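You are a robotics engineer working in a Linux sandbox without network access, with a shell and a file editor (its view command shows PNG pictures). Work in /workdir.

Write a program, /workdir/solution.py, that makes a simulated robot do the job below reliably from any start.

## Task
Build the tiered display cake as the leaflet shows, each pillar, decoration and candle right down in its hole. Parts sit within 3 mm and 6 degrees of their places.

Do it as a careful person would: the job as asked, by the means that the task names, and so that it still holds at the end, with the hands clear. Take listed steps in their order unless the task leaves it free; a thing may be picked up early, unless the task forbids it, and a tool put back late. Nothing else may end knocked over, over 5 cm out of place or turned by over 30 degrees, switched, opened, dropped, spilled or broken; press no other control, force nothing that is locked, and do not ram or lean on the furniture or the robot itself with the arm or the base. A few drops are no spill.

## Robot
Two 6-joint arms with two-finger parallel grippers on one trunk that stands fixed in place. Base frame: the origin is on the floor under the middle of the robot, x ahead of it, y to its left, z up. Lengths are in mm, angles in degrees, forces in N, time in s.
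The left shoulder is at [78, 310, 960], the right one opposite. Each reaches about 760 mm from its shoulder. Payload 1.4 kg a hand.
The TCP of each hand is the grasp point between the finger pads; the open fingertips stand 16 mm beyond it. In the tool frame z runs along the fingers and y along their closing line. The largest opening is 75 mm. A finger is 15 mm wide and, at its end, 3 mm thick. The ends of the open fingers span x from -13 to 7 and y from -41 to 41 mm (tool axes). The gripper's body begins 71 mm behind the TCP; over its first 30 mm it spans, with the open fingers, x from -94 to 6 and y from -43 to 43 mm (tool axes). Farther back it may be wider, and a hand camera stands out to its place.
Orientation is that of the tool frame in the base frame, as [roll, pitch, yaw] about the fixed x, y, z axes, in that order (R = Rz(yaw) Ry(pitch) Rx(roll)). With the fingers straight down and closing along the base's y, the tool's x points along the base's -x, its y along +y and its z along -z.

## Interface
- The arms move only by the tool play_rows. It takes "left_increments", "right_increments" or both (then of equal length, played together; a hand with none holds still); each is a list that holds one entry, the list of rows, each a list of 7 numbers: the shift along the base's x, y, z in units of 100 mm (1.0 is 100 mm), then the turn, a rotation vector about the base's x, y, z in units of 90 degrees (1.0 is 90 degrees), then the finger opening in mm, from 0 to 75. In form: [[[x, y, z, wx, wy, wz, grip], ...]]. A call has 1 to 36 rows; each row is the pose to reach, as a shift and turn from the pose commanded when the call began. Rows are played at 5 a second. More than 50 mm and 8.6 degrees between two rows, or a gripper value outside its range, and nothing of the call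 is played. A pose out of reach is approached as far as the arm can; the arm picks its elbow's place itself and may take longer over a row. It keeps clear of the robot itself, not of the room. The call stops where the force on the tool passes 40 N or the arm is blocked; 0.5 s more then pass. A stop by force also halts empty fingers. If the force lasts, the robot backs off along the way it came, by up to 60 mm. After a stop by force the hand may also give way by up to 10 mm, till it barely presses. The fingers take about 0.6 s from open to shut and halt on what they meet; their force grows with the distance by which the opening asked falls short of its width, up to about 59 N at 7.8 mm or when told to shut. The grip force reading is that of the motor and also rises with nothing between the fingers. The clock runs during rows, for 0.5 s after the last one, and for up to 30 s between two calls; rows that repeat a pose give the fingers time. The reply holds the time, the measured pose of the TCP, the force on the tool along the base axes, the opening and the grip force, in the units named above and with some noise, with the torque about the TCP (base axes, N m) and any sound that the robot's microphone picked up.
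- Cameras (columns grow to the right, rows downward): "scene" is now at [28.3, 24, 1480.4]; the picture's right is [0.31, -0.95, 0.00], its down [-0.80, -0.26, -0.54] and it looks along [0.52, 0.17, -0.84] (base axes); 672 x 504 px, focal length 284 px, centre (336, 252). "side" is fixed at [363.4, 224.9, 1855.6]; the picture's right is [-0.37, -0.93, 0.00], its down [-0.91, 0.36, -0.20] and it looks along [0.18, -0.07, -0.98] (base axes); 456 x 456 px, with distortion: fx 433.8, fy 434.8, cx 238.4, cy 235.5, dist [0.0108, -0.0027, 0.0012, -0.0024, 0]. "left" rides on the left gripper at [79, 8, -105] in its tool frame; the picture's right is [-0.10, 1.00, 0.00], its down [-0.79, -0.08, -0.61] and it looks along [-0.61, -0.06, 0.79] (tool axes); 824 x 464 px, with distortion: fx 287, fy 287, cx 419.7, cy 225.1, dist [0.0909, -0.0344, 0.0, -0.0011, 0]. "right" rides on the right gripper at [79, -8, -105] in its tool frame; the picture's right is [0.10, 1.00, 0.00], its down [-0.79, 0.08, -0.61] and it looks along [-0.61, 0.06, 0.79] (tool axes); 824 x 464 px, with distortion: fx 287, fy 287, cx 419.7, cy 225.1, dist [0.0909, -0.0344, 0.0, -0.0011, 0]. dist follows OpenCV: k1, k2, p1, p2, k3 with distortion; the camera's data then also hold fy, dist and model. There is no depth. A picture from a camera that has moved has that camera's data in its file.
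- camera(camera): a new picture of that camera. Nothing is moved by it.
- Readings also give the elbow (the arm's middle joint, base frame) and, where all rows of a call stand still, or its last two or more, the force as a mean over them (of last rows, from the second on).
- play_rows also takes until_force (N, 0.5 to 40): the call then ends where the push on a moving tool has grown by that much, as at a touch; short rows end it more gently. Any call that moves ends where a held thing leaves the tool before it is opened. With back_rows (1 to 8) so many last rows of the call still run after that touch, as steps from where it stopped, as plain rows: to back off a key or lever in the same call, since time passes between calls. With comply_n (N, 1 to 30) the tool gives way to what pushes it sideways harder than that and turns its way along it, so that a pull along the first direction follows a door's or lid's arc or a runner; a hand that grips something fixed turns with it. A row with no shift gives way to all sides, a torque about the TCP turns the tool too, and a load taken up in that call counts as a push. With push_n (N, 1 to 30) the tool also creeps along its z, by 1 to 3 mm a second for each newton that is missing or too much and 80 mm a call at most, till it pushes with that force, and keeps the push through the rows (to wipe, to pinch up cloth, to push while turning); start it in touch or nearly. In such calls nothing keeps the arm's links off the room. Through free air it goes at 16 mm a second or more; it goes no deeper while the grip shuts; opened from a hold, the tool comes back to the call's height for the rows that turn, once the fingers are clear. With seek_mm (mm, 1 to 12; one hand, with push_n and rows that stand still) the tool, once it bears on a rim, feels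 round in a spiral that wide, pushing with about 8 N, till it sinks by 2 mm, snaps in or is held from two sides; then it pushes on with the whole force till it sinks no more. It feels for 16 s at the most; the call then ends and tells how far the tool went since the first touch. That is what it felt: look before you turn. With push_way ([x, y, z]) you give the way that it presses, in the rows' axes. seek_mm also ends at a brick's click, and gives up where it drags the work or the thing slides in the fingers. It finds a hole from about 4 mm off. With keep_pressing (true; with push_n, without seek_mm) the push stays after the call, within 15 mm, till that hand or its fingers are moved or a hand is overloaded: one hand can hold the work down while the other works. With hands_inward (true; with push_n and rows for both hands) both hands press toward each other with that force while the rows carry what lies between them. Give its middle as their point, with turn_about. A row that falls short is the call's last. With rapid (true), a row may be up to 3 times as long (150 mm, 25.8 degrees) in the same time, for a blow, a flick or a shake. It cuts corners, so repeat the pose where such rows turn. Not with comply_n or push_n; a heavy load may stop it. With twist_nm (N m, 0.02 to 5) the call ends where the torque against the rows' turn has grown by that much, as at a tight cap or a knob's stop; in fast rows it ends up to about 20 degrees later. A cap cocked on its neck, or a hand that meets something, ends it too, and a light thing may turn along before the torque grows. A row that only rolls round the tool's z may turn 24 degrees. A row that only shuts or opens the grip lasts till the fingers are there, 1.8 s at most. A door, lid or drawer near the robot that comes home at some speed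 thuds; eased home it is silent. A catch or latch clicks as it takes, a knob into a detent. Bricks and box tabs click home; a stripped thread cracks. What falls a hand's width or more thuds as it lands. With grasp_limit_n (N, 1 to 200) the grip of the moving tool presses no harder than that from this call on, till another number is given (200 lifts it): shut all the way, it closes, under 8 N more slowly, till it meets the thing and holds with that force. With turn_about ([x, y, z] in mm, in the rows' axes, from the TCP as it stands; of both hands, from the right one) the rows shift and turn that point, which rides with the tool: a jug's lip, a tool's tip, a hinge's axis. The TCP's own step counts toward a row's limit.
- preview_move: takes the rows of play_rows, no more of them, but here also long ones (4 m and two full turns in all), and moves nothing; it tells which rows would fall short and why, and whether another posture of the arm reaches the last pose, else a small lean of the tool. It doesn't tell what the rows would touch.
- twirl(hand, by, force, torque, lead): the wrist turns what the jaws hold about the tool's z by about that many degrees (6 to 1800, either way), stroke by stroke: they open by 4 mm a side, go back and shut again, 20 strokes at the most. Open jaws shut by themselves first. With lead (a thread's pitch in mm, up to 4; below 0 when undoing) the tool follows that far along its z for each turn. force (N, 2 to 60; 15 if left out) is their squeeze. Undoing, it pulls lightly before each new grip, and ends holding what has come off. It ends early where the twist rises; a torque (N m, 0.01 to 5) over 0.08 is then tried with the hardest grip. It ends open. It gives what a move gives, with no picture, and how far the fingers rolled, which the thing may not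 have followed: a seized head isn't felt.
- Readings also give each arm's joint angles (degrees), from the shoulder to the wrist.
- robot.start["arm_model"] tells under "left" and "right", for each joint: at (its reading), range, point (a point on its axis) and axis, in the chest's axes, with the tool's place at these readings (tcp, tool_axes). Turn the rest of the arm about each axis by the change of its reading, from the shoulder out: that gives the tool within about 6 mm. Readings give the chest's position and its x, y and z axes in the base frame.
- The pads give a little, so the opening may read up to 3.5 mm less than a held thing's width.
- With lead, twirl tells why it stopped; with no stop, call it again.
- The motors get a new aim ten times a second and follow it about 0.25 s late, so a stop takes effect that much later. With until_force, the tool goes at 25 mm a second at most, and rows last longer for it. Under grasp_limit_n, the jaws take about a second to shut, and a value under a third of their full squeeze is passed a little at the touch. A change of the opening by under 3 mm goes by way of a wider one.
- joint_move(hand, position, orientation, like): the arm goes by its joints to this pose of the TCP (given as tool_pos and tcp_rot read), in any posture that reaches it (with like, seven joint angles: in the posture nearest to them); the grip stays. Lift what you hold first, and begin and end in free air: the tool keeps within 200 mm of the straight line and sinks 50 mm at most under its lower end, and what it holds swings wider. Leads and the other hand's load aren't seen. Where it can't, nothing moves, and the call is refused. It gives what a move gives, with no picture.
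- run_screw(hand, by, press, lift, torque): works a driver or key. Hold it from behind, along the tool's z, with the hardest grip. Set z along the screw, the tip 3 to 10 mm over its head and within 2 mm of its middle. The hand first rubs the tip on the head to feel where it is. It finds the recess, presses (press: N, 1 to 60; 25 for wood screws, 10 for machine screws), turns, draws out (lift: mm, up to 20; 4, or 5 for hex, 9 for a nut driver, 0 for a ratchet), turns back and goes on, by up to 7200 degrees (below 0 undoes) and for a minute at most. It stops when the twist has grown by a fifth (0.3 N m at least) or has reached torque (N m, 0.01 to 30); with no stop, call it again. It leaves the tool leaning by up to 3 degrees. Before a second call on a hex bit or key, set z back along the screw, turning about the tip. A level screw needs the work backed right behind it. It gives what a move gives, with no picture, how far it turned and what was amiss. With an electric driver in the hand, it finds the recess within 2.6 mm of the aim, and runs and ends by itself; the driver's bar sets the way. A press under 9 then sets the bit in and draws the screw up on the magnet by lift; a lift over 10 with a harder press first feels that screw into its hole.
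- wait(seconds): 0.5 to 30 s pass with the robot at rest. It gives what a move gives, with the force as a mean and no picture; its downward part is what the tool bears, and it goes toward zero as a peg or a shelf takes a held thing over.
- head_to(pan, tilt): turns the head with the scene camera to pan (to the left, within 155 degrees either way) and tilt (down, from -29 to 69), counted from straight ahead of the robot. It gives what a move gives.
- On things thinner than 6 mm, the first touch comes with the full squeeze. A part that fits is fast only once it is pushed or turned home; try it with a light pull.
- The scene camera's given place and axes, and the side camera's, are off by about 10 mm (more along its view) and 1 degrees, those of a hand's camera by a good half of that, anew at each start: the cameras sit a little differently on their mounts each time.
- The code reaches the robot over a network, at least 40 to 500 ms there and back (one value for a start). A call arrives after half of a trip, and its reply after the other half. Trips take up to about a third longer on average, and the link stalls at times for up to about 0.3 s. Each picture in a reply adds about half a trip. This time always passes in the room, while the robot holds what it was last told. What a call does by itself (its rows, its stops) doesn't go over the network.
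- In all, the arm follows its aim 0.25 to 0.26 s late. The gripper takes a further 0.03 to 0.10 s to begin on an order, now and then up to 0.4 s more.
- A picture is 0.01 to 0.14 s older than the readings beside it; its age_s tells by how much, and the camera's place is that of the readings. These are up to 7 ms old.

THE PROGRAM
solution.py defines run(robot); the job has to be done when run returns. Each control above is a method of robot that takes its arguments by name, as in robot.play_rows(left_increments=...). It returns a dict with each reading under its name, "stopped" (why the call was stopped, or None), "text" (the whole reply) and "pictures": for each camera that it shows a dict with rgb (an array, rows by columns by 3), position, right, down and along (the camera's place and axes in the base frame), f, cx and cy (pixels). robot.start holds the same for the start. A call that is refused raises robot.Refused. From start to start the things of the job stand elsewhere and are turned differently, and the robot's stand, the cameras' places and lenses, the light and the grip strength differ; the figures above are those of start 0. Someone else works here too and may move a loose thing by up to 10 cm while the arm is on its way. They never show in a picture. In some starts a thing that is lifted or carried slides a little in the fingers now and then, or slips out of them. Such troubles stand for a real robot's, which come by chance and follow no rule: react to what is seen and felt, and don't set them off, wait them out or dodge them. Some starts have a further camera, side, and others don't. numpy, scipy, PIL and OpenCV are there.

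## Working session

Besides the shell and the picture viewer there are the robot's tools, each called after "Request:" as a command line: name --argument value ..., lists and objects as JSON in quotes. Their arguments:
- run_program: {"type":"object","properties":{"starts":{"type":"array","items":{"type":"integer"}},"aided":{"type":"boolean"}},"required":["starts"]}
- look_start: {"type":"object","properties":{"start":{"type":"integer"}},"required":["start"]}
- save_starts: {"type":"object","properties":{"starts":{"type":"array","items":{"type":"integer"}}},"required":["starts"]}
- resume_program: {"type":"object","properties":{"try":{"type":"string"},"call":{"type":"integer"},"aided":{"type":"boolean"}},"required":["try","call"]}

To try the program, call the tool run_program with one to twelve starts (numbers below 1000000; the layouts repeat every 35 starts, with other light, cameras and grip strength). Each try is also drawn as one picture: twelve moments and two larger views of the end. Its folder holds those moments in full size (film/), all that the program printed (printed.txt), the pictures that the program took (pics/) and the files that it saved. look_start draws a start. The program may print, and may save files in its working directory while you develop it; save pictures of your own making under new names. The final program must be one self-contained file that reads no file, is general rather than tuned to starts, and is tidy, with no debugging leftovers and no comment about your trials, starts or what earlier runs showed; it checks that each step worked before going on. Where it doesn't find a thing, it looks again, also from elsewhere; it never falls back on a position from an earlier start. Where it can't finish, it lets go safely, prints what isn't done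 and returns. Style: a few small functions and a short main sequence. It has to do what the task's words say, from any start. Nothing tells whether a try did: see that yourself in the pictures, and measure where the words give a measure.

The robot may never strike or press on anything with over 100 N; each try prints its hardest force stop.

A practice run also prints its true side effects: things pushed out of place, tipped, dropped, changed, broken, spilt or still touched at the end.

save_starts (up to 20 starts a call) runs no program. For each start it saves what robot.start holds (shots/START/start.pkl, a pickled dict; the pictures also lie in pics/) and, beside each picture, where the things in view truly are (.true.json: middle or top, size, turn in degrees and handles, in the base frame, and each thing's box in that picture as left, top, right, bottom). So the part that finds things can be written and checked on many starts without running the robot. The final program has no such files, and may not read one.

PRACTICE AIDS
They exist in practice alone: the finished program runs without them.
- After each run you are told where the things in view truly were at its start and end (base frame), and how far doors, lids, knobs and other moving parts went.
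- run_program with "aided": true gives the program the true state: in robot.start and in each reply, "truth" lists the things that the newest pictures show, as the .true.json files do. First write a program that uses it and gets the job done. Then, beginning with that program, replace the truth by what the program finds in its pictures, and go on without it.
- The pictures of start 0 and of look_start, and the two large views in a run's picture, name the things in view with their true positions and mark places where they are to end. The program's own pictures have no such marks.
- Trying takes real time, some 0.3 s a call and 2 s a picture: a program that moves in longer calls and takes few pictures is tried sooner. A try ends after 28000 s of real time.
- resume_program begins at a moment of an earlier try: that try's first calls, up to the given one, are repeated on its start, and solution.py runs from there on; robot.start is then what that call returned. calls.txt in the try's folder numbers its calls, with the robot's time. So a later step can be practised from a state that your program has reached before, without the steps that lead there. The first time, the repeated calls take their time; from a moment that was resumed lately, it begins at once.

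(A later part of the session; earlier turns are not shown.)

```bash
cd /workdir; cat src/d_hand.py src/d_things.py src/e_kinematics.py src/e_room.py
```

```text
# ---------------------------------------------------------------- the hand
# In the tool frame; y counts outward from a finger's pad.

FINGER_BACK = [(6.1, 0, 15.8), (6.3, 2.6, 16), (6.4, 7.5, -11.3), (6.5, 23.5, -49.4)]
FINGER_PAD = [(6.1, 0, 15.8), (-4.7, 0, 16.2), (-16.6, 0, 2.1), (-44.6, 0, -37.8)]
FINGER_SOLIDS = [
    [(7, -0.4, 16.8), (7, 3.4, 16.8), (-5.3, -0.4, 16.8), (-5.3, 3.4, 16.8),
     (7, -0.4, -11.3), (7, 8.3, -11.3), (-27, -0.4, -11.3), (-27, 8.3, -11.3)],
    [(7, -0.4, -11.3), (7, 8.3, -11.3), (-27, -0.4, -11.3), (-27, 8.3, -11.3),
     (7, -0.4, -54), (7, 26.5, -54), (-59, -0.4, -54), (-59, 26.5, -54)],
    [(x, y, z) for x, z in ((7, -54), (-59, -54), (7, -71), (-94, -71)) for y in (-0.4, 26.5)]]
PALM = box_corners((-94, 9), (-50, 50), (-60, -105))
TIP = np.array([6.3, 0.0, 16.0])        # the lowest point of leaning fingers


def on_finger(points, side, gap):
    return (np.array(points, float) + (0, gap / 2, 0)) * (1, side, 1)


def finger_edges(gap):
    edges = []
    for side in (-1, 1):
        back, pad = on_finger(FINGER_BACK, side, gap), on_finger(FINGER_PAD, side, gap)
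        edges += [(back[0], back[1], (1, 0, 1))]
        edges += [(a, b, (0, side, 0)) for a, b in zip(back[1:], back[2:])]
        edges += [(a, b, (0, -side, 0)) for a, b in zip(pad, pad[1:])]
    return placed([Edges(edges, DARK, 1.0)])


def hand_solids(gap):
    return placed([Block(on_finger(solid, side, gap)) for solid in FINGER_SOLIDS for side in (-1, 1)] + [Block(PALM)])


def box_points(spans, spacing):
    """Points on the faces of a box."""
    points = box_corners(*(np.linspace(*span, 2 + int((span[1] - span[0]) / spacing)) for span in spans))
    return points[((points == points.min(0)) | (points == points.max(0))).any(1)]


def hand_points(gap, side):
    """Points on the fingers, the gripper's body and its camera."""
    finger = []
    for z in (16, 13, 10, 6, 2, -3, -8, -14, -20, -27, -35, -44, -53, -62):
        far = np.interp(z, (-71, -53, -37.8, 2.1, 16), (-94, -57, -44.6, -16.6, -4.7))
        thick = np.interp(z, (-53, -11.3, 16), (25, 7.5, 2.6))
        finger += [(x, y, z) for x in np.linspace(6.4, far, 5) for y in (0, thick)] + [(6.4, thick / 2, z)]
    y = 8 if side == 'left' else -8
    return np.vstack([on_finger(finger, 1, gap), on_finger(finger, -1, gap),
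                      box_points(((-97, 9), (-46, 46), (-101, -61)), 20),
                      box_points(((-77, -11), (-33, 33), (-200, -101)), 30),
                      box_points(((64, 98), (y - 17, y + 17), (-127, -91)), 14),
                      np.linspace((0, y, -135), (70, y, -115), 7)])


def camera_on_tool(picture, stated, gap):
    """The hand camera's true pose on the tool, from where it sees the open fingers."""
    shot, model = Shot(picture, stated), finger_edges(gap)
    fits = [fit(shot, model, pose(depth * stated[:3, 2]), spread(7, 0.5, 0.5), search=40,
                reaches=(14, 10, 7, 5, 3, 2, 2)) for depth in (0, -8, 8)]
    best = max(fits, key=lambda found: found.share)
    return inverse(best.frame) @ stated, best.share

# ---------------------------------------------------------------- the things
# A thing's origin is where it rests on its parent; a tier's or rack's is in the middle of its top.

TABLE_TOP = 740.0


@dataclass(eq=False)
class Kind:
    name: str
    model: list                     # what is seen of it
    solids: list                    # rounded prisms: half depth, half width, radius, bottom, top
    stand: float = 0.0              # height of its origin when it stands on the table
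    peg: float = 0.0                # how far it sinks into its place
    bore: float = 0.0               # the radius of its hole
    grip: float = 0.0               # height at which it is held
    width: float = 0.0              # its width there
    pinch: tuple = (-1, 0, 7)       # where that point lies in the tool frame
    period: float = 0.0             # the turn after which it looks the same; 0 if it is round
    squeeze: float = 18.0           # N
    weight: float = 0.0
    places: dict = field(default_factory=dict)      # where other kinds go in it
    repeats: tuple = ()             # the shifts after which it looks much the same

    @property
    def bottom(self):
        return min(solid[3] for solid in self.solids)

    @property
    def top(self):
        return max(solid[4] for solid in self.solids)


def round_about(radius, height=0.0, start=0.0):
    return [apply(upright(height * UP, start + turn), (radius, 0, 0)) for turn in (0, 90, 180, 270)]


def holes(places, radius):
    return [Ring((x, y, 0), radius, DARK) for x, y, _ in places]


def discs(*rows):
    return [(0, 0, *row) for row in rows]


def stem(long, colour):
    return Lathe([(-long, 0.8), (3.5 - long, 2.6), (0, 2.6)], colour, 1.0)


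def heart_shape():
    t = np.linspace(2 * np.pi, 0, 56, endpoint=False)
    across = 22 * np.sin(t) ** 3
    high = 31.6 + 1.375 * (13 * np.cos(t) - 5 * np.cos(2 * t) - 2 * np.cos(3 * t) - np.cos(4 * t))
    return [(Slab(np.c_[across, high], -3, 3, GOLD, 1.5), pose(turn=np.ones(3) * 120 / np.sqrt(3)))]


def rack(name, height, places):
    corners = [(55, -125), (55, 125), (-55, 125), (-55, -125)]
    shapes = [Slab(corners, -height, 0, WOOD, 4), Block(box_corners((-55, 55), (-125, 125), (-height, 0)))]
    shapes += [hole for part, spots in places.items() for hole in holes(spots, part.bore)]
    return Kind(name, placed(shapes), [(55, 125, 0, -height, 0)], stand=height, period=360, places=places,
                repeats=(pose((0, -50, 0)), pose((0, 50, 0))))


BELL = Kind('bell', placed([Lathe([(0, 16.6), (2, 16.6), (8, 12.3), (24, 10.6), (29.2, 8.7), (32, 2.5), (34, 2.5),
                                   (37, 3.8), (41.5, 1.5)], GOLD), stem(23.5, GOLD)]),
            discs((3, -24, 0), (16.6, 0, 5), (12.3, 5, 30), (4, 30, 42)), peg=24, bore=3.8, grip=22, width=22)
PILLAR = Kind('pillar', placed([Lathe([(-32, 2.2), (-26, 5), (0, 5), (0, 11.5), (3.8, 11.5), (8, 8.4), (47.5, 8.4),
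                                       (55, 11.5), (60, 11.5)], LIGHT), Ring((0, 0, 60), 6.8, DARK)]),
              discs((5, -32, 0), (11.5, 0, 6), (8.4, 6, 51), (11.5, 51, 60)), peg=32, bore=5.8, grip=54, width=22.5)
ROSE = Kind('rose', placed([Lathe([(0, 7.6), (4, 13.1), (10, 15.2), (17.3, 16.5), (17.5, 11.5), (21, 11.3), (23.5, 5)],
                                  RED, 2.2), stem(23.5, GREEN)]),
            discs((3, -24, 0), (15.5, 0, 18), (10, 18, 23)), peg=24, bore=3.8, grip=14, width=30, pinch=(1, 0, 10))
CANDLE = Kind('candle', placed([Lathe([(0, 4), (63, 4), (66, 1.5)], PURPLE)]),
              discs((4, 0, 68)), peg=10, bore=4.7, grip=52, width=8)
HOLDER = Kind('candle holder', placed([Lathe([(0, 7.4), (11, 9), (14, 9)], TEAL), stem(16, TEAL)]),
              discs((3, -16, 0), (9, 0, 14)), peg=16, bore=3.6, grip=12, width=17, pinch=(2.5, 0, 11),
              places={CANDLE: [(0, 0, 4)]})
HEART = Kind('heart', heart_shape() + placed([Lathe([(0, 7.4), (2.5, 7.4)], GOLD), stem(20, GOLD)]),
             discs((3, -20, 0), (7.4, 0, 22)) + [(0, 19, 3, 22, 48)], peg=20, bore=3.8, grip=37, width=44, period=180)
SMALL_TIER = Kind('small tier', placed([Lathe([(-34.4, 28), (-2.4, 28), (0, 25.6)], LIGHT, 2.5),
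                                        Ring((0, 0, -34.4), 28, PINK, UP, 2.5),
                                        Lathe([(-42.8, 28.2), (-34.4, 28.2)], PINK, 2.5), *holes([(0, 0, 0)], 3.8)]),
                  discs((28, -45, 0)), stand=45, peg=30, grip=-13, width=56, squeeze=25, weight=0.3, places={HEART: [(0, 0, 0)]})
PINK_TIER = Kind('pink tier', placed([Lathe([(-53, 58), (-2.4, 58), (0, 55.6)], PINK, 3),
                                      Lathe([(0, 6.5), (28, 6.5), (30, 5)], (-0.3, 1, 0.3)),
                                      Lathe([(-60, 67.5), (-58, 67.5)], LIGHT, 6), *holes(round_about(43), 3.6)]),
                 discs((53, -73.4, -61), (68, -61, -56), (58, -56, 0), (6.5, 0, 30)), stand=73.4, peg=12.4, grip=18,
                 width=13, period=90, squeeze=45, weight=1.4, places={HOLDER: round_about(43), SMALL_TIER: [(0, 0, 45)]})
LARGE_TIER = Kind('large tier', placed([Lathe([(-49.2, 97), (-2.3, 97), (0, 94.7)], LIGHT, 5),
                                        Ring((0, 0, -49.2), 97.3, PINK, UP, 5),
                                        Lathe([(-63.8, 97.3), (-49.2, 97.3)], PINK, 5),
                                        Ring((0, 0, -70.8), 118, LIGHT, None, 8),
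                                        *holes([(0, 0, 0), *round_about(76)], 4), *holes(round_about(46.7, 0, 45), 6.1)]),
                  discs((118, -82, -70), (98, -70, 0)), stand=82, period=90,
                  places={BELL: [(0, 0, 0)], PILLAR: round_about(46.7, 0, 45), ROSE: round_about(76),
                          PINK_TIER: [(0, 0, 121)]})
HIGH_RACK = rack('high rack', 42, {PILLAR: [(28, y, 0) for y in (-50, 0, 50, 100)],
                                   ROSE: [(-28, y, 0) for y in (-50, 0, 50, 100)], BELL: [(-28, -100, 0)]})
LOW_RACK = rack('low rack', 26, {CANDLE: [(28, y, -20) for y in (50, 0, -50, -100)],
                                 HOLDER: [(-28, y, 0) for y in (50, 0, -50, -100)], HEART: [(0, 100, 0)]})


class Thing:
    """A thing stands on the table, or rides on its parent: another thing or a hand."""

    def __init__(self, kind, frame=np.eye(4), parent=None):
        self.kind, self.parent, self.children = kind, None, []
        self.source = None          # the parent and the pose that it was taken from
        self.put(frame, parent)

    @property
    def frame(self):
        return self.parent.frame @ self.local if self.parent else self.local

    @property
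    def root(self):
        return self.lineage()[-1]

    @property
    def sunk(self):
        """How far it has to be lifted to come free."""
        return max(self.kind.peg, -self.local[2, 3]) if self.parent else 0.0

    def put(self, frame, parent):
        if self.parent:
            self.parent.children.remove(self)
        if parent:
            parent.children.append(self)
        self.parent = parent
        self.correct(frame)

    def family(self, but=()):
        return [self] + [member for child in self.children if child not in but for member in child.family(but)]

    def lineage(self):
        return [self] + (self.parent.lineage() if self.parent else [])

    def correct(self, frame):
        self.local = inverse(self.parent.frame) @ frame if self.parent else frame


def model_of(things, seen_from=np.eye(4)):
    return [entry for thing in things for entry in moved(thing.kind.model, inverse(seen_from) @ thing.frame)]


def full_rack(kind):
    result = Thing(kind)
    for part, places in kind.places.items():
        for place in places:
            Thing(part, pose(place), result)
    return result


# ---------------------------------------------------------------- kinematics
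# Joints: swing, shoulder, elbow, wrist pitch, wrist yaw, roll.

UPPER_ARM, FOREARM, WRIST_LINK, SHOULDER_OFFSET = 264.0, 252.3, 74.0, 20.0
LOWEST, HIGHEST = np.array([[-150, -90, 8, -71, -85, -115], [150, 100, 152, 99, 85, 115]])
WRIST_IN_TOOL = np.array([-44.0, 0.0, -166.4])


def arm_joints(base, tool, bias=0):
    """The joint angles for a tool pose, and how far the arm is from its limits there."""
    wrist, (x, y, z) = apply(tool, WRIST_IN_TOOL) - base, tool[:3, :3].T
    swing = np.arctan2(wrist[1], wrist[0])
    ahead, across = np.array([[np.cos(swing), np.sin(swing), 0], [-np.sin(swing), np.cos(swing), 0]])
    pitch = np.arctan2(z @ ahead, z[2]) % (2 * np.pi)
    out = wrist @ ahead - SHOULDER_OFFSET - WRIST_LINK * np.sin(pitch)
    high = wrist[2] - WRIST_LINK * np.cos(pitch)
    span = np.hypot(out, high)
    elbow = np.arccos(np.clip((span ** 2 - UPPER_ARM ** 2 - FOREARM ** 2) / (2 * UPPER_ARM * FOREARM), -1, 0.99))
    shoulder = np.arctan2(out, high) - np.arctan2(FOREARM * np.sin(elbow), UPPER_ARM + FOREARM * np.cos(elbow))
    unrolled = ahead * np.cos(pitch) - UP * np.sin(pitch)
    joints = np.degrees([swing, shoulder, elbow, pitch - shoulder - elbow, np.arcsin(np.clip(z @ across, -1, 1)),
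                         np.arctan2(-unrolled @ y, unrolled @ x)]) - bias
    wrist_spare = np.minimum(joints - LOWEST, HIGHEST - joints)[3:].min() - 2
    return joints, min(UPPER_ARM + FOREARM - span, 3 * (HIGHEST[2] - joints[2]), 3 * wrist_spare)


def arm_tool(base, joints):
    """The tool pose for these joint angles."""
    frame = upright(base, joints[0]) @ pose((SHOULDER_OFFSET, 0, 0))
    for angle, link in zip(joints[1:4], (UPPER_ARM, FOREARM, WRIST_LINK)):
        frame = frame @ pose(turn=(0, angle, 0)) @ pose((0, 0, link))
    return frame @ pose(turn=(-joints[4], 0, 0)) @ pose(turn=(0, 0, joints[5])) @ pose(-WRIST_IN_TOOL)


def link_points(base, joints):
    """Points along the middle of the forearm and the wrist."""
    pitch = np.radians(np.cumsum(joints[1:4]))
    links = np.c_[np.sin(pitch), np.zeros(3), np.cos(pitch)] * [[UPPER_ARM], [FOREARM], [WRIST_LINK]]
    elbow, end, wrist = apply(upright(base, joints[0]), links.cumsum(0) + (SHOULDER_OFFSET, 0, 0))
    return np.vstack([np.linspace(elbow, end, 6), wrist])


# ---------------------------------------------------------------- room to move

TRUNK = np.eye(4), [(45, 170, 40, 600, 1500), (160, 160, 10, 0, 835)]


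def solids_of(things):
    return [(inverse(thing.frame), thing.kind.solids) for thing in things]


def clouds(frames, points):
    return np.array([apply(frame, points) for frame in frames])


def clearance(cloud, solids, most=30.0, floor=TABLE_TOP):
    """For each set of points, its least distance from the table and the solids."""
    least, square = np.minimum(cloud[..., 2].min(1) - floor, most), (cloud ** 2).sum(-1)
    for back, prisms in solids:
        bound = max(length((depth + radius, width + radius, max(-low, high))) for depth, width, radius, low, high in prisms)
        middle = origin(inverse(back))
        which, near = np.nonzero(square - 2 * cloud @ middle + middle @ middle < (bound + most) ** 2)
        x, y, z = apply(back, cloud[which, near]).T
        for depth, width, radius, low, high in prisms:
            x_out, y_out = abs(x) - depth, abs(y) - width
            out = np.hypot(x_out.clip(0), y_out.clip(0)) + np.maximum(x_out, y_out).clip(max=0) - radius
            over = np.maximum(low - z, z - high)
            np.minimum.at(least, which, np.hypot(out.clip(0), over.clip(0)) + np.maximum(out, over).clip(max=0))
    return least
```

```bash
cd /workdir; cat src/f_arm.py; cat w/dev.py
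```

```text
# ---------------------------------------------------------------- the arms

FRICTION = np.array([0.25, 0.9, 0.7, 0.55, 0.48, 0.37])     # how far each joint trails its command
SHAKE = FRICTION * (1, 1, -1, 1, 1, 1)                      # frees every joint but hardly moves the tool
STIFFNESS = np.array([80, 80, 80, 10, 10, 10])              # N m for each radian that it trails
MOST_ROWS = 36


class Trouble(Exception):
    """A step did not work."""


class Lost(Trouble):
    """A thing is not where it was."""

    def __init__(self, thing):
        super().__init__(f'the {thing.kind.name} is not where it was')
        self.thing = thing


class Fallen(Trouble):
    """A part is neither in the hand nor in its place."""

    def __init__(self, part):
        super().__init__(f'a {part.kind.name} has fallen')
        self.part = part


def plain_numbers(values):
    return np.asarray(values, float).tolist()


def straight_path(start, goal, pace=25.0, turn=4.5):
    step = step_between(start, goal)
    count = int(max(1, np.ceil(length(step[:3]) / pace), np.ceil(length(step[3:]) / turn)))
    return [nudged(start, step * (k + 1) / count) for k in range(count)]


class Arm:
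    """One arm. Its frame is the tool's true pose: the reading, freed from the joints' bias and corrected by sight."""

    def __init__(self, robot, side):
        self.robot, self.side, self.children = robot, side, []
        self.base = np.array([60.0, 300.0 if side == 'left' else -300.0, 960.0])
        self.read(robot.start)
        self.command, self.opening, self.first_angles = self.reading, 75.0, self.angles
        self.set_bias(np.zeros(6))
        self.camera = self.mount = inverse(self.reading) @ camera_pose(robot.start['pictures'][side])

    def read(self, reply):
        self.reading = pose(reply[f'{self.side}_tool_pos'])
        self.reading[:3, :3] = Rotation.from_euler('xyz', reply[f'{self.side}_tcp_rot'], degrees=True).as_matrix()
        self.angles, self.gap = arm_joints(self.base, self.reading)[0], reply[f'{self.side}_finger_gap']

    def set_bias(self, bias):
        """Starts afresh from this bias; the tool's place was read right in the arm's first posture."""
        read, true = (origin(arm_tool(self.base, self.first_angles + each)) for each in (0, bias))
        self.bias, self.offset, self.twist = bias, (read - true) * (1, 1, 0), np.eye(4)

    @property
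    def unbiased(self):
        return arm_tool(self.base, self.angles + self.bias) @ inverse(arm_tool(self.base, self.angles)) @ self.reading

    @property
    def frame(self):
        return shifted(self.unbiased @ self.twist, self.offset)

    def lineage(self):
        return [self]

    def correct(self, frame):
        self.offset = origin(frame) - origin(self.unbiased)
        self.twist[:3, :3] = self.unbiased[:3, :3].T @ frame[:3, :3]

    def solve(self, goal):
        """The joint angles for a true pose, as they are read and as they truly stand, and the slack of both."""
        read, read_slack = arm_joints(self.base, shifted(goal, -self.offset) @ self.twist.T, self.bias)
        true, true_slack = arm_joints(self.base, goal)
        return read, true, min(read_slack, true_slack)

    def joints(self, goal):
        read, true, _ = self.solve(goal)
        return np.clip(read - true + np.clip(true, LOWEST, HIGHEST), LOWEST, HIGHEST)

    def slack(self, goal):
        return self.solve(goal)[2]

    def bent(self, goal, least):
        """Whether the elbow keeps this much of a bend at the goal."""
        return min(joints[2] for joints in self.solve(goal)[:2]) > least

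    def tipped(self, goal, pivot):
        """The goal, tipped toward the shoulder about a point by the few degrees that it takes to reach it."""
        axis = unit(np.cross(pivot - self.base, UP))
        frames = [pose(pivot, tilt * axis) @ pose(-pivot) @ goal for tilt in np.arange(0, 4.1, 0.5)]
        return next((frame for frame in frames if self.bent(frame, 13)), frames[-1])

    def frame_at(self, joints):
        return shifted(arm_tool(self.base, joints + self.bias) @ self.twist, self.offset)

    def play(self, postures, **options):
        """Commands these joint angles in turn; tells whether all of them were played."""
        commands = [self.command]
        for joints in postures:
            commands += straight_path(commands[-1], arm_tool(self.base, np.clip(joints, LOWEST - 2, HIGHEST + 2)), 48, 8.4)
        for first in range(1, len(commands), MOST_ROWS):
            part = commands[first:first + MOST_ROWS]
            rows = [plain_numbers([*step_between(self.command, goal) / np.repeat([100, 90], 3), self.opening])
                    for goal in part]
            reply = self.robot.play_rows(**{f'{self.side}_increments': [rows]}, **options)
            self.read(reply)
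            self.reply = reply
            played = not (reply['stopped'] or 'short by' in reply['text'])
            self.command = part[-1] if played else self.reading
            self.check_hold()
            if not played:
                return False
        return True

    def check_hold(self):
        if self.children and self.gap < 2.5:
            part = self.children[0]
            part.put(part.frame, None)
            raise Fallen(part)

    def give(self, joints, force):
        """How far the joints yield when the fingertips exert this force."""
        tips = np.array([apply(arm_tool(self.base, joints + turn), TIP) for turn in np.vstack([np.zeros(6), np.eye(6)])])
        return np.degrees(np.degrees((tips[1:] - tips[0]) @ force / 1000) / STIFFNESS)

    def lead(self, joints, force=np.zeros(3)):
        """How far the joints' command has to be ahead of them, to bear the load and to exert this force."""
        force = force + UP * sum(thing.kind.weight for thing in self.children)
        return self.give(joints, force) if force.any() else np.zeros(6)

    def follow(self, path, force=np.zeros(3)):
        """Takes the tool through these poses, leading each joint by its friction and by its give."""
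        last, postures = self.joints(self.frame), []
        drag = np.clip(arm_joints(self.base, self.command)[0] - last - self.lead(last), -FRICTION, FRICTION)
        for goal in path:
            joints = self.joints(goal)
            drag = np.where(abs(joints - last) > 0.03, np.sign(joints - last) * FRICTION, drag)
            postures.append(joints + drag + self.lead(joints, force))
            last = joints
        return self.play(postures + postures[-1:])

    def move(self, goal, pace=25.0):
        return self.follow(straight_path(self.frame, goal, pace))

    def settle(self, goal, within=0.9, tries=3):
        """Brings the tool exactly to a pose nearby, with a fading shake that lets the joints slip."""
        count = 28 if within < 1.5 else 10
        swings = np.r_[np.linspace(2.1, 0.2, count) * (-1) ** np.arange(count), 0, 0]
        joints = self.joints(goal)
        for _ in range(tries):
            self.play(joints + self.lead(joints) + np.outer(swings, SHAKE))
            miss = step_between(self.frame_at(joints), self.frame)
            size = length(miss[:3])
            self.command = nudged(self.command, miss * min(np.clip(size / 4, 0.35, 0.9), 12 / (size + 0.1)))
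            LOG('   settle', miss)
            if length(miss[:3] * (1, 1, 0.4)) < within:
                break

    def drift(self, point):
        """How far a point of the tool strays sideways for each millimetre of a dip."""
        out = (point - self.base) * (1, 1, 0)
        return unit(out) * (point[2] - self.base[2]) / (length(out) - SHOULDER_OFFSET)

    def dip(self, depth):
        """Lowers the tool by the shoulder alone, so that no other joint slips."""
        joints = arm_joints(self.base, self.command)[0]
        angle = np.degrees(depth / length((origin(self.frame) - self.base)[:2])) + FRICTION[1]
        self.play([joints + (0, turn, 0, 0, 0, 0) for turn in np.r_[np.linspace(0.5, angle, 6), angle]])

    def grip(self, opening, **options):
        self.opening = float(np.clip(opening, 0, 75))
        self.play([arm_joints(self.base, self.command)[0]] * 3, **options)

    def picture(self):
        """A picture taken with the arm at rest."""
        for _ in range(3):
            picture = self.robot.camera(camera=self.side)['pictures'][self.side]
            if length(picture['position'] - origin(self.reading @ self.mount)) < 2.5:
                break
            LOG('NOTE moving', picture['position'] - origin(self.reading @ self.mount))
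            self.read(self.robot.wait(seconds=0.7))
        return picture

    def look(self):
        picture = self.picture()
        return Shot(picture, self.frame @ self.camera)

    def clouds(self, frames, gap=None):
        """Points on the arm, the hand and what it holds, for each of these tool poses."""
        held = [apply(thing.local, circle(12) * (radius + depth, radius + width, 0) + z * UP)
                for thing in self.children for depth, width, radius, *heights in thing.kind.solids for z in heights]
        hand = np.vstack([hand_points(self.gap if gap is None else gap, self.side), *held])
        skin = 38 * np.vstack([circle(6), -UP])
        links = [(link_points(self.base, self.joints(frame))[:, None] + skin).reshape(-1, 3) for frame in frames]
        return np.concatenate([clouds(frames, hand), links], 1)

    def solids(self, frame=None):
        """The arm, as something for the other one to keep away from."""
        frame = self.frame if frame is None else frame
        links = [(pose(-point), discs((45, -45, 45))) for point in link_points(self.base, self.joints(frame))]
        return links + [(inverse(frame), [(0, 30, 25, -60, 20)]),
                        (inverse(frame @ pose((-40, 0, 0))), [(20, 5, 45, -200, -40)]),
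                        (inverse(frame @ pose((55, 0, 0))), [(25, 0, 28, -140, -85)])]


import pickle, time, base64, os, traceback
_T0=time.time(); _C=[0]; _CLK=[0]
def LOG(*a):
    with np.printoptions(suppress=True,precision=1,linewidth=200,floatmode='fixed'): print(*[('%.2f'%x if isinstance(x,float) else x) for x in a],file=open('log.txt','a'))
_N=[0]
def SEEN(shot,model,screens,name,at):
    _N[0]+=1; pix=visible_outline(shot,model,screens)[1]
    pickle.dump(dict(name=name,rgb=cv2.imencode('.jpg',shot.rgb.astype(np.uint8)[...,::-1],[1,97])[1],frame=shot.frame,focal=shot.focal,centre=shot.centre,dist=shot.dist,pix=pix,frames=[at]),open('seen%04d.pkl'%_N[0],'wb')); LOG('      #%d'%_N[0])
class _Counted:
    def __init__(s,r): s.r=r; s.start=r.start; s.Refused=r.Refused
    def __getattr__(s,n):
        def f(**k):
            _C[0]+=1; out=getattr(s.r,n)(**k); _CLK[0]=out.get('time_s',_CLK[0])
            if out.get('stopped'): LOG('STOPPED',_C[0],out['stopped'])
            if n=='play_rows' and 'short by' in out['text']: LOG('SHORT',_C[0],[l for l in out['text'].splitlines() if 'short by' in l])
            for l in out['text'].splitlines():
                if n!='preview_move' and any(w in l.lower() for w in ('sound','heard','thud','click')): LOG('SOUND',_C[0],l)
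            if 0 and 'sound' in out and out['sound']: LOG('SOUND',_C[0],out['sound'])
            return out
        return f
_KINDS=lambda:{k.name:k for k in globals().values() if isinstance(k,Kind)}
def CHECK(world,name):
    keep=[world.robot]+[getattr(a,'reply',None) for a in world.arms]
    class P(pickle.Pickler):
        def persistent_id(s,o):
            if isinstance(o,Kind): return ('kind',o.name)
            if o is world.robot: return ('robot',)
            if isinstance(o,type) and o.__name__ in ('World','Arm','Thing','Plan'): return ('class',o.__name__)
    for a in world.arms: vars(a).pop('reply',None)
    P(open('state%04d.pkl'%_C[0],'wb')).dump((_C[0],world)); LOG('CHECK',name,'call',_C[0],'sim',_CLK[0],'real %.0f cpu %.0f'%(time.time()-_T0,time.process_time()))
    for a,r in zip(world.arms,keep[1:]): a.reply=r
RESUME=None
def START(robot):
    robot=_Counted(robot)
    if not RESUME: return World(robot)
    import io
    class U(pickle.Unpickler):
        def persistent_load(s,i): return robot if i[0]=='robot' else _KINDS()[i[1]] if i[0]=='kind' else globals()[i[1]]
    _C[0],W=U(io.BytesIO(base64.b64decode(RESUME))).load(); return W
```

```bash
cd /workdir; cat src/g_world.py src/h_plan.py
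```

```text
# ---------------------------------------------------------------- the scene

GOOD_SHARE, FAIR_SHARE = 0.45, 0.35


class World:
    """The two arms and all that is known to stand on the table."""

    def __init__(self, robot):
        self.robot = robot
        self.left, self.right = self.arms = Arm(robot, 'left'), Arm(robot, 'right')
        self.cake = Thing(LARGE_TIER)
        self.things, self.plan = [], None

    def other(self, arm):
        return self.right if arm is self.left else self.left

    def held(self):
        return self.left.children + self.right.children

    def standing(self, but=()):
        """All things that no hand holds."""
        return [member for thing in self.things if not thing.parent for member in thing.family() if member not in but]

    def screens(self, seen):
        """All that may hide these things."""
        hands = [entry for arm in self.arms for entry in moved(hand_solids(arm.gap), arm.frame)]
        return hands + model_of([thing for thing in self.held() + self.standing() if thing not in seen])


def own_model(thing):
    return model_of(thing.family(), thing.frame)


def find_on_table(world, shot, thing, centres, yaws=(0,)):
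    """Searches the squares round these centres; tells whether the thing is there."""
    frames = [upright((x, y, TABLE_TOP + thing.kind.stand), yaw) for x, y in centres for yaw in yaws]
    found = search(shot, own_model(thing), frames, spread((8, 8, 2), 0.5, 8), world.screens(thing.family()))
    if thing.kind.period == 90:
        found = fit_turn(shot, own_model(thing), found.frame, spread(3, 1, 4), world.screens(thing.family()), 45)
    LOG('find', thing.kind.name, origin(found.frame), yaw_of(found.frame), found.share, found.count)
    if found.share < 0.5:
        return False
    thing.put(upright((*origin(found.frame)[:2], TABLE_TOP + thing.kind.stand), yaw_of(found.frame)), None)
    return True


def agree(world, arm, shot, thing, slip, turn, leading=True):
    """Brings the thing, the arm and the arm's picture into agreement; tells whether they do agree.

    The thing stands level at a known height, which corrects the arm. Where it is on
    the table is taken from a leading arm, while a helping arm is itself corrected.
    """
    guess, model, screens = thing.frame, own_model(thing), world.screens(thing.family())
    free = spread((slip + 2, slip + 2, 0), 0, turn + 1) * leading
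    own = spread((0.1, 0.1, slip / 2 + 2), slip / 6 + 1, 0.05) if leading else spread(slip, slip / 4, slip / 3)
    doubt = free + carried(own, arm.frame, guess)
    found = fit_widely(shot, model, guess, doubt, screens, 7 * slip)
    for start in [found.frame @ shift for shift in thing.kind.repeats if slip >= 10]:
        other = fit(shot, model, guess, doubt, screens, start=start)
        LOG('   repeat', found.worth, other.worth)
        if other.worth > found.worth + 0.03:
            found = other
    if turn > 5 and thing.kind.period == 90:
        found = fit_turn(shot, model, found.frame, doubt, screens, min(45, 2 * turn))
    LOG('  sight', arm.side, thing.kind.name, step_between(guess, found.frame), 'share %.2f' % found.share, found.count)
    if found.share < 0.6: SEEN(shot, moved(model, found.frame), screens, thing.kind.name, found.frame)
    if found.share < GOOD_SHARE or found.count < 50:
        return False
    step = free @ np.linalg.solve(doubt, step_between(guess, found.frame))
    thing.put(nudged(guess, step), None)
    shot.frame = thing.frame @ inverse(found.frame) @ shot.frame
    arm.correct(shot.frame @ inverse(arm.camera))
    return True


def find_nearby(world, shot, thing):
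    centres = origin(thing.frame)[:2] + box_corners((-80, 80), (-80, 80), [0])[:, :2]
    turns = range(-40, 41, 10) if thing.kind.period == 360 else (0,)
    return find_on_table(world, shot, thing, centres, np.add(turns, yaw_of(thing.frame)))


def sight(world, arm, thing, slip, turn):
    """A picture that agrees with a thing on the table."""
    shot = arm.look()
    if not agree(world, arm, shot, thing, slip, turn):
        raise Lost(thing)
    return shot


def find_again(world, arm, thing, lean=25):
    """Looks for a thing round where it was, from several sides if need be."""
    last_seen = thing.frame
    for side in (0, 35, -35):
        travel(world, arm, lookout(arm, origin(last_seen), side, lean))
        shot = arm.look()
        if agree(world, arm, shot, thing, 10, 25) or find_nearby(world, shot, thing) and agree(world, arm, shot, thing, 8, 25):
            return
        thing.put(last_seen, None)
    raise Trouble(f'the {thing.kind.name} was not found again')


def adjust(world, shots, things, doubts, reaches=(7, 5, 3.5, 2.5, 2)):
    """Corrects arms and things all at once, each within its doubt, till the things fit all the arms' pictures.

    Tells for each arm and thing which points of the visible outline lie on edges.
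    """
    prior = block_diag(*map(np.linalg.inv, doubts.values()))
    gone = np.zeros(len(prior))
    for reach in reaches:
        evidence, rows = {}, []
        for (arm, shot), thing in product(shots.items(), things):
            shot.frame, members = arm.frame @ arm.camera, thing.family(but=things)
            seen = evidence[arm, thing] = Evidence(shot, model_of(members), world.screens(members), reach)
            signs = [(body in thing.lineage()) - (body is arm) for body in doubts]
            rows.append(np.hstack([sign * seen.jacobian(body.frame) for sign, body in zip(signs, doubts)]))
        step = robust_step(evidence.values(), np.vstack(rows), prior, -gone, reach)
        gone += step
        for body, nudge in zip(doubts, step.reshape(-1, 6)):
            body.correct(nudged(body.frame, nudge))
    for body, nudge in zip(doubts, gone.reshape(-1, 6)): LOG('    moved', getattr(body, 'side', None) or body.kind.name, nudge)
    LOG('  adjust', *['%s/%s %.2f(%d)' % (a.side[0], t.kind.name, e.matches().sum() / max(1, len(e.points)), len(e.points)) for (a, t), e in evidence.items()])
    for shot in shots.values(): SEEN(shot, model_of([m for t in things for m in t.family(but=things)]), world.screens([m for t in things for m in t.family()]), things[-1].kind.name, things[-1].frame)
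    return {key: seen.matches() for key, seen in evidence.items()}


def refuted(matches, share=FAIR_SHARE):
    return len(matches) >= 20 and matches.mean() < share


def lookout(arm, place, side, lean):
    """A pose from which the hand's camera sees a place from above and afar."""
    heading = bearing(place - arm.base) + side
    eye = apply(upright((*place[:2], TABLE_TOP + 50), heading) @ pose(turn=(0, 62 - 0.7 * lean, 0)), (-410, 0, 0))
    return via(arm, tool_pose(eye, heading, lean) @ pose(-origin(arm.camera)), 0, 0)


# ---------------------------------------------------------------- travelling

def pulled_in(arm, frame, by):
    return shifted(frame, -by * unit((origin(frame) - arm.base) * (1, 1, 0)))


def via(arm, frame, height, back):
    """A pose within reach, above this one and drawn back toward the shoulder."""
    frame = pulled_in(arm, shifted(frame, UP * max(0, height - frame[2, 3])), back)
    for _ in range(30):
        if arm.bent(frame, 14):
            break
        frame = pulled_in(arm, frame, 5)
    return arm.frame_at(arm.joints(frame))


def joint_path(arm, start, goal):
    first, last = arm.joints(start), arm.joints(goal)
    count = len(straight_path(start, goal)) + 1
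    return [arm.frame_at(joints) for joints in np.linspace(first, last, count + 1)[1:]]


def travel(world, arm, goal, margin=18.0):
    """Takes the hand to a pose on the lowest way that is clear."""
    solids, start = solids_of(world.standing()) + world.other(arm).solids() + [TRUNK], arm.frame
    ends = clearance(arm.clouds([start, goal]), solids)
    best, low = None, min(start[2, 3], goal[2, 3])
    for rise, back in sorted(product(range(0, 330, 30), (0, 60, 130)), key=sum):
        first, second = via(arm, start, low + rise, back), via(arm, goal, low + rise, back)
        path = straight_path(start, first) + joint_path(arm, first, second) + straight_path(second, goal)
        path = [arm.frame_at(arm.joints(frame)) for frame in path]
        away = np.array([[length(origin(frame) - origin(end)) for end in (start, goal)] for frame in path])
        spare = (clearance(arm.clouds(path), solids) - np.minimum((ends - 3 + away / 12).min(1), margin)).min()
        if best is None or spare > best[0]:
            best = spare, path
        if spare >= 0:
            break
    LOG('  travel', arm.side, origin(goal), 'rise', rise, back, 'spare %.1f' % best[0], ends, len(best[1]))
    if best[0] < -10 or not arm.follow(best[1]):
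        raise Trouble(f'the {arm.side} hand found no free way')


def resting_pose(arm):
    sign = np.sign(arm.base[1])
    return tool_pose(arm.base + (170, sign * 230, 90), sign * 50, 25)


def rest(world, arm):
    if length(origin(arm.frame) - origin(resting_pose(arm))) > 40:
        travel(world, arm, resting_pose(arm))


def calibrate(arm):
    """Finds the hand's camera on its mount, with the fingers against the bare wall."""
    stated, best = arm.camera, 0.0
    for lean, height in ((70, 140), (85, 200), (45, 100)):
        arm.move(tool_pose(arm.base + (430, np.sign(arm.base[1]) * 120, height), 0, lean))
        camera, share = camera_on_tool(arm.picture(), stated, 75)
        LOG('calib', arm.side, share, step_between(stated, camera))
        if share > best:
            arm.camera, best = camera, share
        if best > 0.85:
            return


def find_bias(world, arm, cake):
    """Finds how far the wrist's joints stand from their readings, from how the level cake looks at several leans."""
    sightings = []

    def misfit(wrist):
        tilts = [arm_tool(arm.base, angles + np.r_[0, 0, 0, wrist])[2, :3] - up for angles, up in sightings]
        return np.r_[np.degrees(np.ravel(tilts)), wrist / 10]

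    for lean in (25, 55, 15):
        find_again(world, arm, cake, lean)
        sightings.append((arm.angles, arm.frame[2, :3]))
        found = least_squares(misfit, np.zeros(3), loss='soft_l1')
        arm.set_bias(np.r_[0, 0, 0, found.x])
        LOG('BIAS', arm.side, found.x, found.fun[:-3], origin(cake.frame), yaw_of(cake.frame))
    find_again(world, arm, cake)
    LOG('BIAS end', arm.side, origin(cake.frame), yaw_of(cake.frame), arm.offset, step_between(np.eye(4), arm.twist)[3:])


def table_edge(shot, cake):
    """How far ahead of the robot the table begins, in front of the cake."""
    ahead, across = cake[0] - np.arange(130.0, 340), cake[1] + np.arange(-250.0, 200, 5)
    colours = shot.colours(shot.project(box_corners(ahead, across, [TABLE_TOP])).reshape(len(ahead), -1, 2))
    return ahead[2 + abs(colours[4:] - colours[:-4]).sum(-1).clip(0, 30).mean(1).argmax()]


def survey(world, things):
    """Finds the things with the head's camera, from several sides if need be."""
    table = list(product((440, 600, 760), range(-320, 700, 160)))
    for pan, tilt in ((15, 52), (35, 48), (-8, 50), (15, 40)):
        world.robot.head_to(pan=pan, tilt=tilt)
        picture = world.robot.camera(camera='scene')['pictures']['scene']
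        shot = Shot(picture, camera_pose(picture))
        for thing in things:
            yaws = range(-30, 31, 10) if thing.kind.period == 360 else (0,)
            if thing not in world.things and find_on_table(world, shot, thing, table, yaws):
                world.things.append(thing)
        if all(thing in world.things for thing in things):
            return shot
    raise Trouble('not found: ' + ', '.join(thing.kind.name for thing in things if thing not in world.things))


# ---------------------------------------------------------------- choosing a grasp

LEANS = np.arange(10, 76, 5)
HEADINGS = np.arange(0, 360, 7.5)
HOVER = 5.0         # how far a peg's tip stands over its hole while it is lined up
CHANCE = np.random.default_rng(0)


@dataclass
class Plan:
    arm: Arm
    part: Thing
    grasp: np.ndarray       # the tool in the part's frame
    parent: Thing
    seat: np.ndarray        # the part in its new parent's frame
    room: float
    score: float


def grasp_on(kind, heading, lean):
    return tool_pose(kind.grip * UP, heading, lean) @ pose(-np.array(kind.pinch))


@lru_cache
def all_grasps(kind):
    return np.array([[grasp_on(kind, heading, lean) for heading in HEADINGS] for lean in LEANS])


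def wide_open(kind):
    return min(75, kind.width + 20)


def just_open(kind):
    return min(75, kind.width + 7)


def room_table(world, arm, part, frame, gap, lifts):
    """The hand's clearance, and how easy its posture is, for each lean and heading on a part at this pose."""
    solids = solids_of(world.standing(but=part.family())) + [TRUNK]
    room, ease = np.full((2, len(LEANS), len(HEADINGS)), -99.0)
    for row, (lean, tools) in enumerate(zip(LEANS, frame @ all_grasps(part.kind))):
        fine = [column for column, tool in enumerate(tools)
                if arm.slack(shifted(tool, lifts[-1] * UP)) > 4 and arm.slack(tool) > 4]
        if fine:
            room[row, fine] = np.min([clearance(arm.clouds([shifted(tools[column], lift * UP) for column in fine], gap), solids)
                                      for lift in lifts], 0)
            for column in fine:
                joints, _, slack = arm.solve(tools[column])
                ease[row, column] = min(slack, 30) / 8 - abs(joints[4]) / 50 - abs(lean - 42) / 25
    return room, ease


def sight_table(world, arm, kind, seat):
    """For each lean and heading, whether the hand's camera sees the hole while the part stands over it."""
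    eyes = (shifted(seat, (kind.peg + HOVER) * UP) @ all_grasps(kind) @ arm.camera)[..., :3, 3]
    mouth = apply(seat, (kind.bottom + kind.peg + 2) * UP)
    return ~hidden(mouth, eyes.reshape(-1, 3), model_of(world.standing())).reshape(eyes.shape[:2])


def allowed_turns(part, parent):
    """Which headings on the part go with which headings on its place."""
    if not part.kind.period:
        return np.ones((len(HEADINGS),) * 2, bool)
    pairs = (HEADINGS[:, None] - HEADINGS) % max(part.kind.period, 180) == 0
    return pairs & (abs(wrapped(HEADINGS, 180)) < 16)[:, None] if part.kind is HEART else pairs


def best_plan(world, parts, parent, place, variety):
    """The arm, part and grasp with the most room, both at the part and at its place."""
    kind, seat, plans = parts[0].kind, parent.frame @ pose(place), []
    for arm in world.arms:
        lifts = (min(8, kind.peg / 2), kind.peg + HOVER + 3)
        there, ease_there = room_table(world, arm, parts[0], seat, just_open(kind), lifts)
        ease_there += 4 * sight_table(world, arm, kind, seat) + CHANCE.normal(0, variety, len(HEADINGS))
        for part in parts:
            here, ease_here = room_table(world, arm, part, part.frame, wide_open(kind), (4, part.sunk + 8))
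            ease_here += CHANCE.normal(0, variety, len(HEADINGS))
            room = np.where(allowed_turns(part, parent), np.minimum(here[:, :, None], there[:, None, :]), -99)
            score = (3 * room.clip(max=6) + room.clip(max=14)
                     + (here.clip(max=14)[:, :, None] + there.clip(max=14)[:, None, :]) / 4
                     + ease_here[:, :, None] + ease_there[:, None, :])
            lean, first, second = np.unravel_index(score.argmax(), score.shape)
            plans.append(Plan(arm, part, grasp_on(kind, HEADINGS[first], LEANS[lean]), parent,
                              upright(place, HEADINGS[second] - HEADINGS[first]), room[lean, first, second], score.max()))
            plans[-1].note = (LEANS[lean], wrapped(HEADINGS[first]), wrapped(HEADINGS[second]), here[lean, first], there[lean, second])
    return max(plans, key=lambda plan: plan.score)


def working_place(world, cake):
    """Where the cake is within easy reach, wholly on the table and clear of the racks."""
    x = max(world.table_edge + 130, 455)
    places = [np.array([x, y, cake.frame[2, 3]]) for y in cake.frame[1, 3] + np.arange(-120, 121, 10)]
    rim, others = circle(36) * 118 - 60 * UP, solids_of(world.standing(but=cake.family()))

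    def worth(place):
        way = [pose(spot) for spot in np.linspace(origin(cake.frame), place, 6)[1:]]
        room = clearance(clouds(way, rim), others, 50, floor=0)
        return min(room.min(), 15) * 5 + room[-1] - abs(place[1] - 190) / 8
    return max(places, key=worth)
```

```bash
cd /workdir; cat src/i_pick.py src/j_place.py
```

```text
# ---------------------------------------------------------------- picking up

ARM_DOUBT = spread(2, 0.7, 0.7)


def in_its_place(part):
    return spread(0.6, 0.2 if part.kind.stand else 1.5, 0.7)


def in_the_hand(arm, part, slide=1.0, depth=0.25):
    """How a held part may have slid and swung between the pads; depth is along the hand camera's view."""
    view = unit((part.kind.pinch - origin(arm.camera)) * (1, 0, 1))
    axes = np.kron(np.eye(2), arm.frame[:3, :3] @ np.c_[np.cross((0, 1, 0), view), (0, 1, 0), view])
    doubt = np.diag(np.array([2 * slide, 0.5, depth, 0.8, 3 * slide, 0.8]) ** 2)
    return carried(axes @ doubt @ axes.T, arm.frame @ pose(part.kind.pinch), part.frame)


def locate(world, arm, part, slip, turn):
    """Sights what a part stands in, and then the part itself."""
    shot = sight(world, arm, part.root, slip, turn)
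    if part.parent:
        adjust(world, {arm: shot}, [part.root, part], {arm: ARM_DOUBT, part: in_its_place(part)}, (5, 3.5, 2.5, 2))


def stands_as_planned(world, plan):
    """Looks at the part from well above; tells whether it stands where the plan has it."""
    arm, part, before = plan.arm, plan.part, plan.part.frame
    rest(world, world.other(arm))
    tool = part.frame @ plan.grasp
    travel(world, arm, via(arm, tool, tool[2, 3] + 110, 70))
    sight(world, arm, part.root, 11, 6)
    return length(origin(part.frame) - origin(before)) < 12


def find_in_hand(world, arm, shot, part):
    """Finds a held part anew, in case it has slid between the fingers."""
    screens = world.screens([part])
    fits = [fit(shot, part.kind.model, part.frame, in_the_hand(arm, part, slide), screens, search)
            for slide, search in ((1, 0), (3, 30))]
    found = max(fits, key=lambda each: each.share - 0.1 * (each is not fits[0]))
    LOG('  in hand', step_between(part.frame, found.frame), [(round(float(f.share), 2), f.count) for f in fits])
    if found.share > FAIR_SHARE and found.count > 25:
        part.correct(found.frame)


def holds(arm, kind):
    return -5 < arm.gap - kind.width < 4


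def grasp(world, arm, part, hold):
    """Closes the hand on a part, with the tool at this pose in the part's frame."""
    kind = part.kind
    above = kind.top - kind.grip + 22

    def tool(lift):
        return arm.tipped(shifted(part.frame @ hold, lift * UP), apply(part.frame, kind.grip * UP) + lift * UP)

    arm.grip(wide_open(kind))
    travel(world, arm, tool(above + 10))
    locate(world, arm, part, 7, 3)
    arm.follow(straight_path(arm.frame, tool(above), 8) + straight_path(tool(above), tool(4), 10))
    locate(world, arm, part, 3, 1)
    arm.settle(tool(0), within=1.2)
    LOG(' grasp miss', step_between(part.frame @ hold, arm.frame))
    before = arm.frame
    arm.grip(0, grasp_limit_n=kind.squeeze)
    LOG(' gripped', kind.name, arm.gap, step_between(before, arm.frame), arm.reply[arm.side + '_finger_force'])
    if not holds(arm, kind):
        let_go(arm, kind)
        raise Lost(part)


def let_go(arm, kind):
    arm.grip(max(just_open(kind), arm.gap + 6))
    arm.move(via(arm, arm.frame, arm.frame[2, 3] + kind.top - kind.grip + 22, 0), pace=8)


def pick(world, plan):
    arm, part = plan.arm, plan.part
    rest(world, world.other(arm))
    grasp(world, arm, part, plan.grasp)
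    rise = part.sunk + 15
    if part.root is not world.cake:
        part.source = part.parent, part.local
    part.put(part.frame, arm)
    part.local = shifted(part.local, (0, -apply(part.local, part.kind.grip * UP)[1], 0))
    top = arm.tipped(shifted(arm.frame, rise * UP), origin(part.frame) + rise * UP)
    arm.move(top, pace=6)
    LOG(' lifted', arm.gap, step_between(top, arm.frame), np.array(arm.reply[arm.side + '_contact_force']))
    find_in_hand(world, arm, arm.look(), part)


# ---------------------------------------------------------------- putting in place

def seat_of(plan, lift=0.0):
    return shifted(plan.parent.frame @ plan.seat, lift * UP)


def tool_for(plan, lift):
    """The tool's pose with the held part this far over its seat."""
    seat = seat_of(plan, lift)
    return plan.arm.tipped(seat @ inverse(plan.part.local), apply(seat, plan.part.kind.bottom * UP))


def tip_offset(plan):
    """Where the part's lower end is, counted from where it belongs."""
    tip = plan.part.kind.bottom * UP
    return apply(plan.part.frame, tip) - apply(seat_of(plan), tip)


def viewpoints(helper, target, downs):
    """Poses within reach from which a hand's camera looks down on a point at these angles."""
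    for turn, down, far, skew in product(range(-45, 46, 15), downs, (220, 280, 350, 430), (0, -20, 20)):
        heading = bearing(target - helper.base) + turn
        eye = apply(upright(target, heading) @ pose(turn=(0, down, 0)), (-far, 0, 0))
        frame = tool_pose(eye, heading + skew, 72 - down) @ pose(-origin(helper.camera))
        if helper.slack(frame) > 10:
            yield frame


def side_view(world, plan, lift, variety):
    """A pose from which the other hand's camera sees the part this far over its seat, across the first one's view."""
    arm, helper, kind = plan.arm, world.other(plan.arm), plan.part.kind
    tool, hovering = tool_for(plan, lift), seat_of(plan, lift)
    target = apply(hovering, kind.bottom * UP)
    # Only the holes in its top show how the pink tier is turned.
    frames = list(viewpoints(helper, target, (35, 45) if kind is PINK_TIER else (10, 22, 35)))
    if not frames:
        return None
    cloud = helper.clouds(frames)
    first_arm = arm.solids(tool_for(plan, 0)) + arm.solids(tool_for(plan, kind.peg + 60))
    clear = ((clearance(cloud, solids_of(world.standing()) + [(inverse(hovering), kind.solids), TRUNK], 40) > 30)
             & (clearance(cloud, first_arm, 60) > 48))
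    marks = apply(hovering, [(x, y, z) for x, y, _ in 5 * circle(4) for z in np.linspace(kind.bottom, kind.top, 5)])
    screens = moved(hand_solids(arm.gap), tool) + model_of(world.standing())

    def worth(frame):
        eye = origin(frame @ helper.camera)
        across = np.cross(unit(target - eye), unit(target - origin(tool @ arm.camera)))
        return length(across) * np.mean(~hidden(eye, marks, screens)) ** 2 * 500 / (length(target - eye) + 200)
    worths = np.array([worth(frame) if free else 0 for frame, free in zip(frames, clear)])
    LOG(' side view', lift, len(frames), worths.max())
    if worths.max() < 0.2:
        return None
    return frames[(worths * CHANCE.normal(1, variety / 8, len(frames))).argmax()]


def align(world, plan, shots):
    """Roughly aligns the arms with the cake; drops the helper's picture if it does not agree."""
    arm, part, root = plan.arm, plan.part, plan.parent.root
    find_in_hand(world, arm, shots[arm], part)
    agreed = [each for each, shot in shots.items() if agree(world, each, shot, root, 10, 3, leading=each is arm)]
    if not agreed:
        raise Lost(root)
    if arm not in agreed:
        doubt = carried(spread(8, 2, 3), arm.frame, part.frame)
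        found = fit_widely(shots[agreed[0]], part.kind.model, part.frame, doubt, world.screens([part]), 35)
        LOG('  held by helper', step_between(part.frame, found.frame), found.share, found.count)
        arm.correct(found.frame @ inverse(part.local))
    return {each: shot for each, shot in shots.items() if each is arm or each in agreed}


def watch(world, plan, eyes, afresh=False):
    """Measures the held part and its place with these arms' cameras; tells how far its lower end is off."""
    arm, part, parent, root = plan.arm, plan.part, plan.parent, plan.parent.root
    shots = {each: each.look() for each in eyes}
    for rough in (afresh, True):
        if rough:
            shots = align(world, plan, shots)
        stereo = any(len(visible_outline(shot, model_of([part]), world.screens([part]))[0]) > 25
                     for each, shot in shots.items() if each is not arm)
        doubts = {each: ARM_DOUBT for each in shots} | {part: in_the_hand(arm, part, depth=2 if stereo else 0.25)}
        if parent is not root:
            doubts[parent] = in_its_place(parent)
        matches = adjust(world, shots, [*dict.fromkeys([root, parent, part])], doubts)
        if not any(refuted(matches[each, part]) or refuted(np.r_[matches[each, root], matches[each, parent]], GOOD_SHARE)
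                   for each in shots):
            break
        LOG('POOR')
    if refuted(np.concatenate([matches[each, part] for each in shots]), 0.25):
        raise Trouble(f'the {part.kind.name} is not to be seen in the hand')
    LOG(' tip', tip_offset(plan), 'tilt', step_between(seat_of(plan), part.frame)[3:])
    return tip_offset(plan)


def line_up(world, plan, eyes):
    """Brings the part's lower end right over its hole."""
    arm, kind = plan.arm, plan.part.kind
    aim = (kind.peg + HOVER) * UP - arm.drift(apply(seat_of(plan), kind.bottom * UP)) * HOVER
    for _ in range(5):
        arm.settle(shifted(tool_for(plan, aim[2]), aim * (1, 1, 0)))
        miss = length((watch(world, plan, eyes) - aim) * (1, 1, 0.3))
        if miss < 1.2:
            return
    if miss > 3:
        raise Trouble(f'the {kind.name} could not be brought over its place')


def lowest_lift(world, plan):
    """How far over its seat the part is when the opening fingers are about to touch something."""
    lifts = np.arange(0.0, plan.part.kind.peg - 3)
    frames = [tool_for(plan, lift) for lift in lifts]
    cloud = clouds(frames, hand_points(just_open(plan.part.kind), plan.arm.side))
    clear = clearance(cloud, solids_of(world.standing())) > 1
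    return lifts[clear.argmax()] if clear.any() else lifts[-1]


def insert(world, plan, eyes):
    """Lowers the part into its hole; tells whether it went in."""
    arm, peg = plan.arm, plan.part.kind.peg
    line_up(world, plan, eyes)
    arm.dip(HOVER + 10)
    off = watch(world, plan, eyes)
    if off[2] < peg - 3 and length(off[:2]) < 4:
        lift = lowest_lift(world, plan)
        arm.move(tool_for(plan, lift), pace=5)
        arm.settle(tool_for(plan, lift), within=2, tries=1)
        off = watch(world, plan, eyes)
        if off[2] < min(lift + 4, peg - 3) and length(off[:2]) < 4:
            return True
    arm.move(tool_for(plan, peg + HOVER + 3), pace=6)
    return False


def check_seat(world, plan, eyes):
    """Makes sure that the part which was let go sits right down in its place."""
    part, shots = plan.part, {each: each.look() for each in eyes}
    for place_doubt, tilt, reaches in (((1, 1, 3), 2.5, (8, 5, 3.5, 2.5, 2)), ((4, 4, 12), 8, (30, 22, 15, 10, 7, 5, 3, 2))):
        part.correct(seat_of(plan))
        doubts = {each: ARM_DOUBT for each in eyes} | {part: spread(place_doubt, tilt / (2.5 if part.kind.stand else 1), 2)}
        matches = adjust(world, shots, [part.root, part], doubts, reaches)
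        off, seen = step_between(seat_of(plan), part.frame), np.concatenate([matches[each, part] for each in eyes])
        LOG('SEATED', part.kind.name, seen.mean() if len(seen) else -1, len(seen), off)
        if not refuted(seen, GOOD_SHARE):
            break
    if refuted(seen):
        raise Fallen(part)
    if off[2] > 2.5 or length(off[:2]) > 3 or length(off[3:5]) > 5:
        raise Trouble(f'the {part.kind.name} does not sit right')
    part.correct(seat_of(plan))


def place(world, plan, variety):
    arm, part, helper = plan.arm, plan.part, world.other(plan.arm)
    kind = part.kind
    for lift in (kind.peg + HOVER, kind.peg + 60):
        view = side_view(world, plan, lift, variety)
        if view is not None:
            break
    travel(world, arm, via(arm, tool_for(plan, max(lift, kind.peg + 25)), 0, 0))
    eyes = [arm] if view is None else [arm, helper]
    if helper in eyes:
        travel(world, helper, view)
    watch(world, plan, eyes, afresh=True)
    arm.move(tool_for(plan, kind.peg + HOVER + 5), pace=8)
    if not any(insert(world, plan, eyes) for _ in range(3)):
        raise Trouble(f'the {kind.name} did not go into its place')
    part.put(seat_of(plan), plan.parent)
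    let_go(arm, kind)
    check_seat(world, plan, eyes)
```

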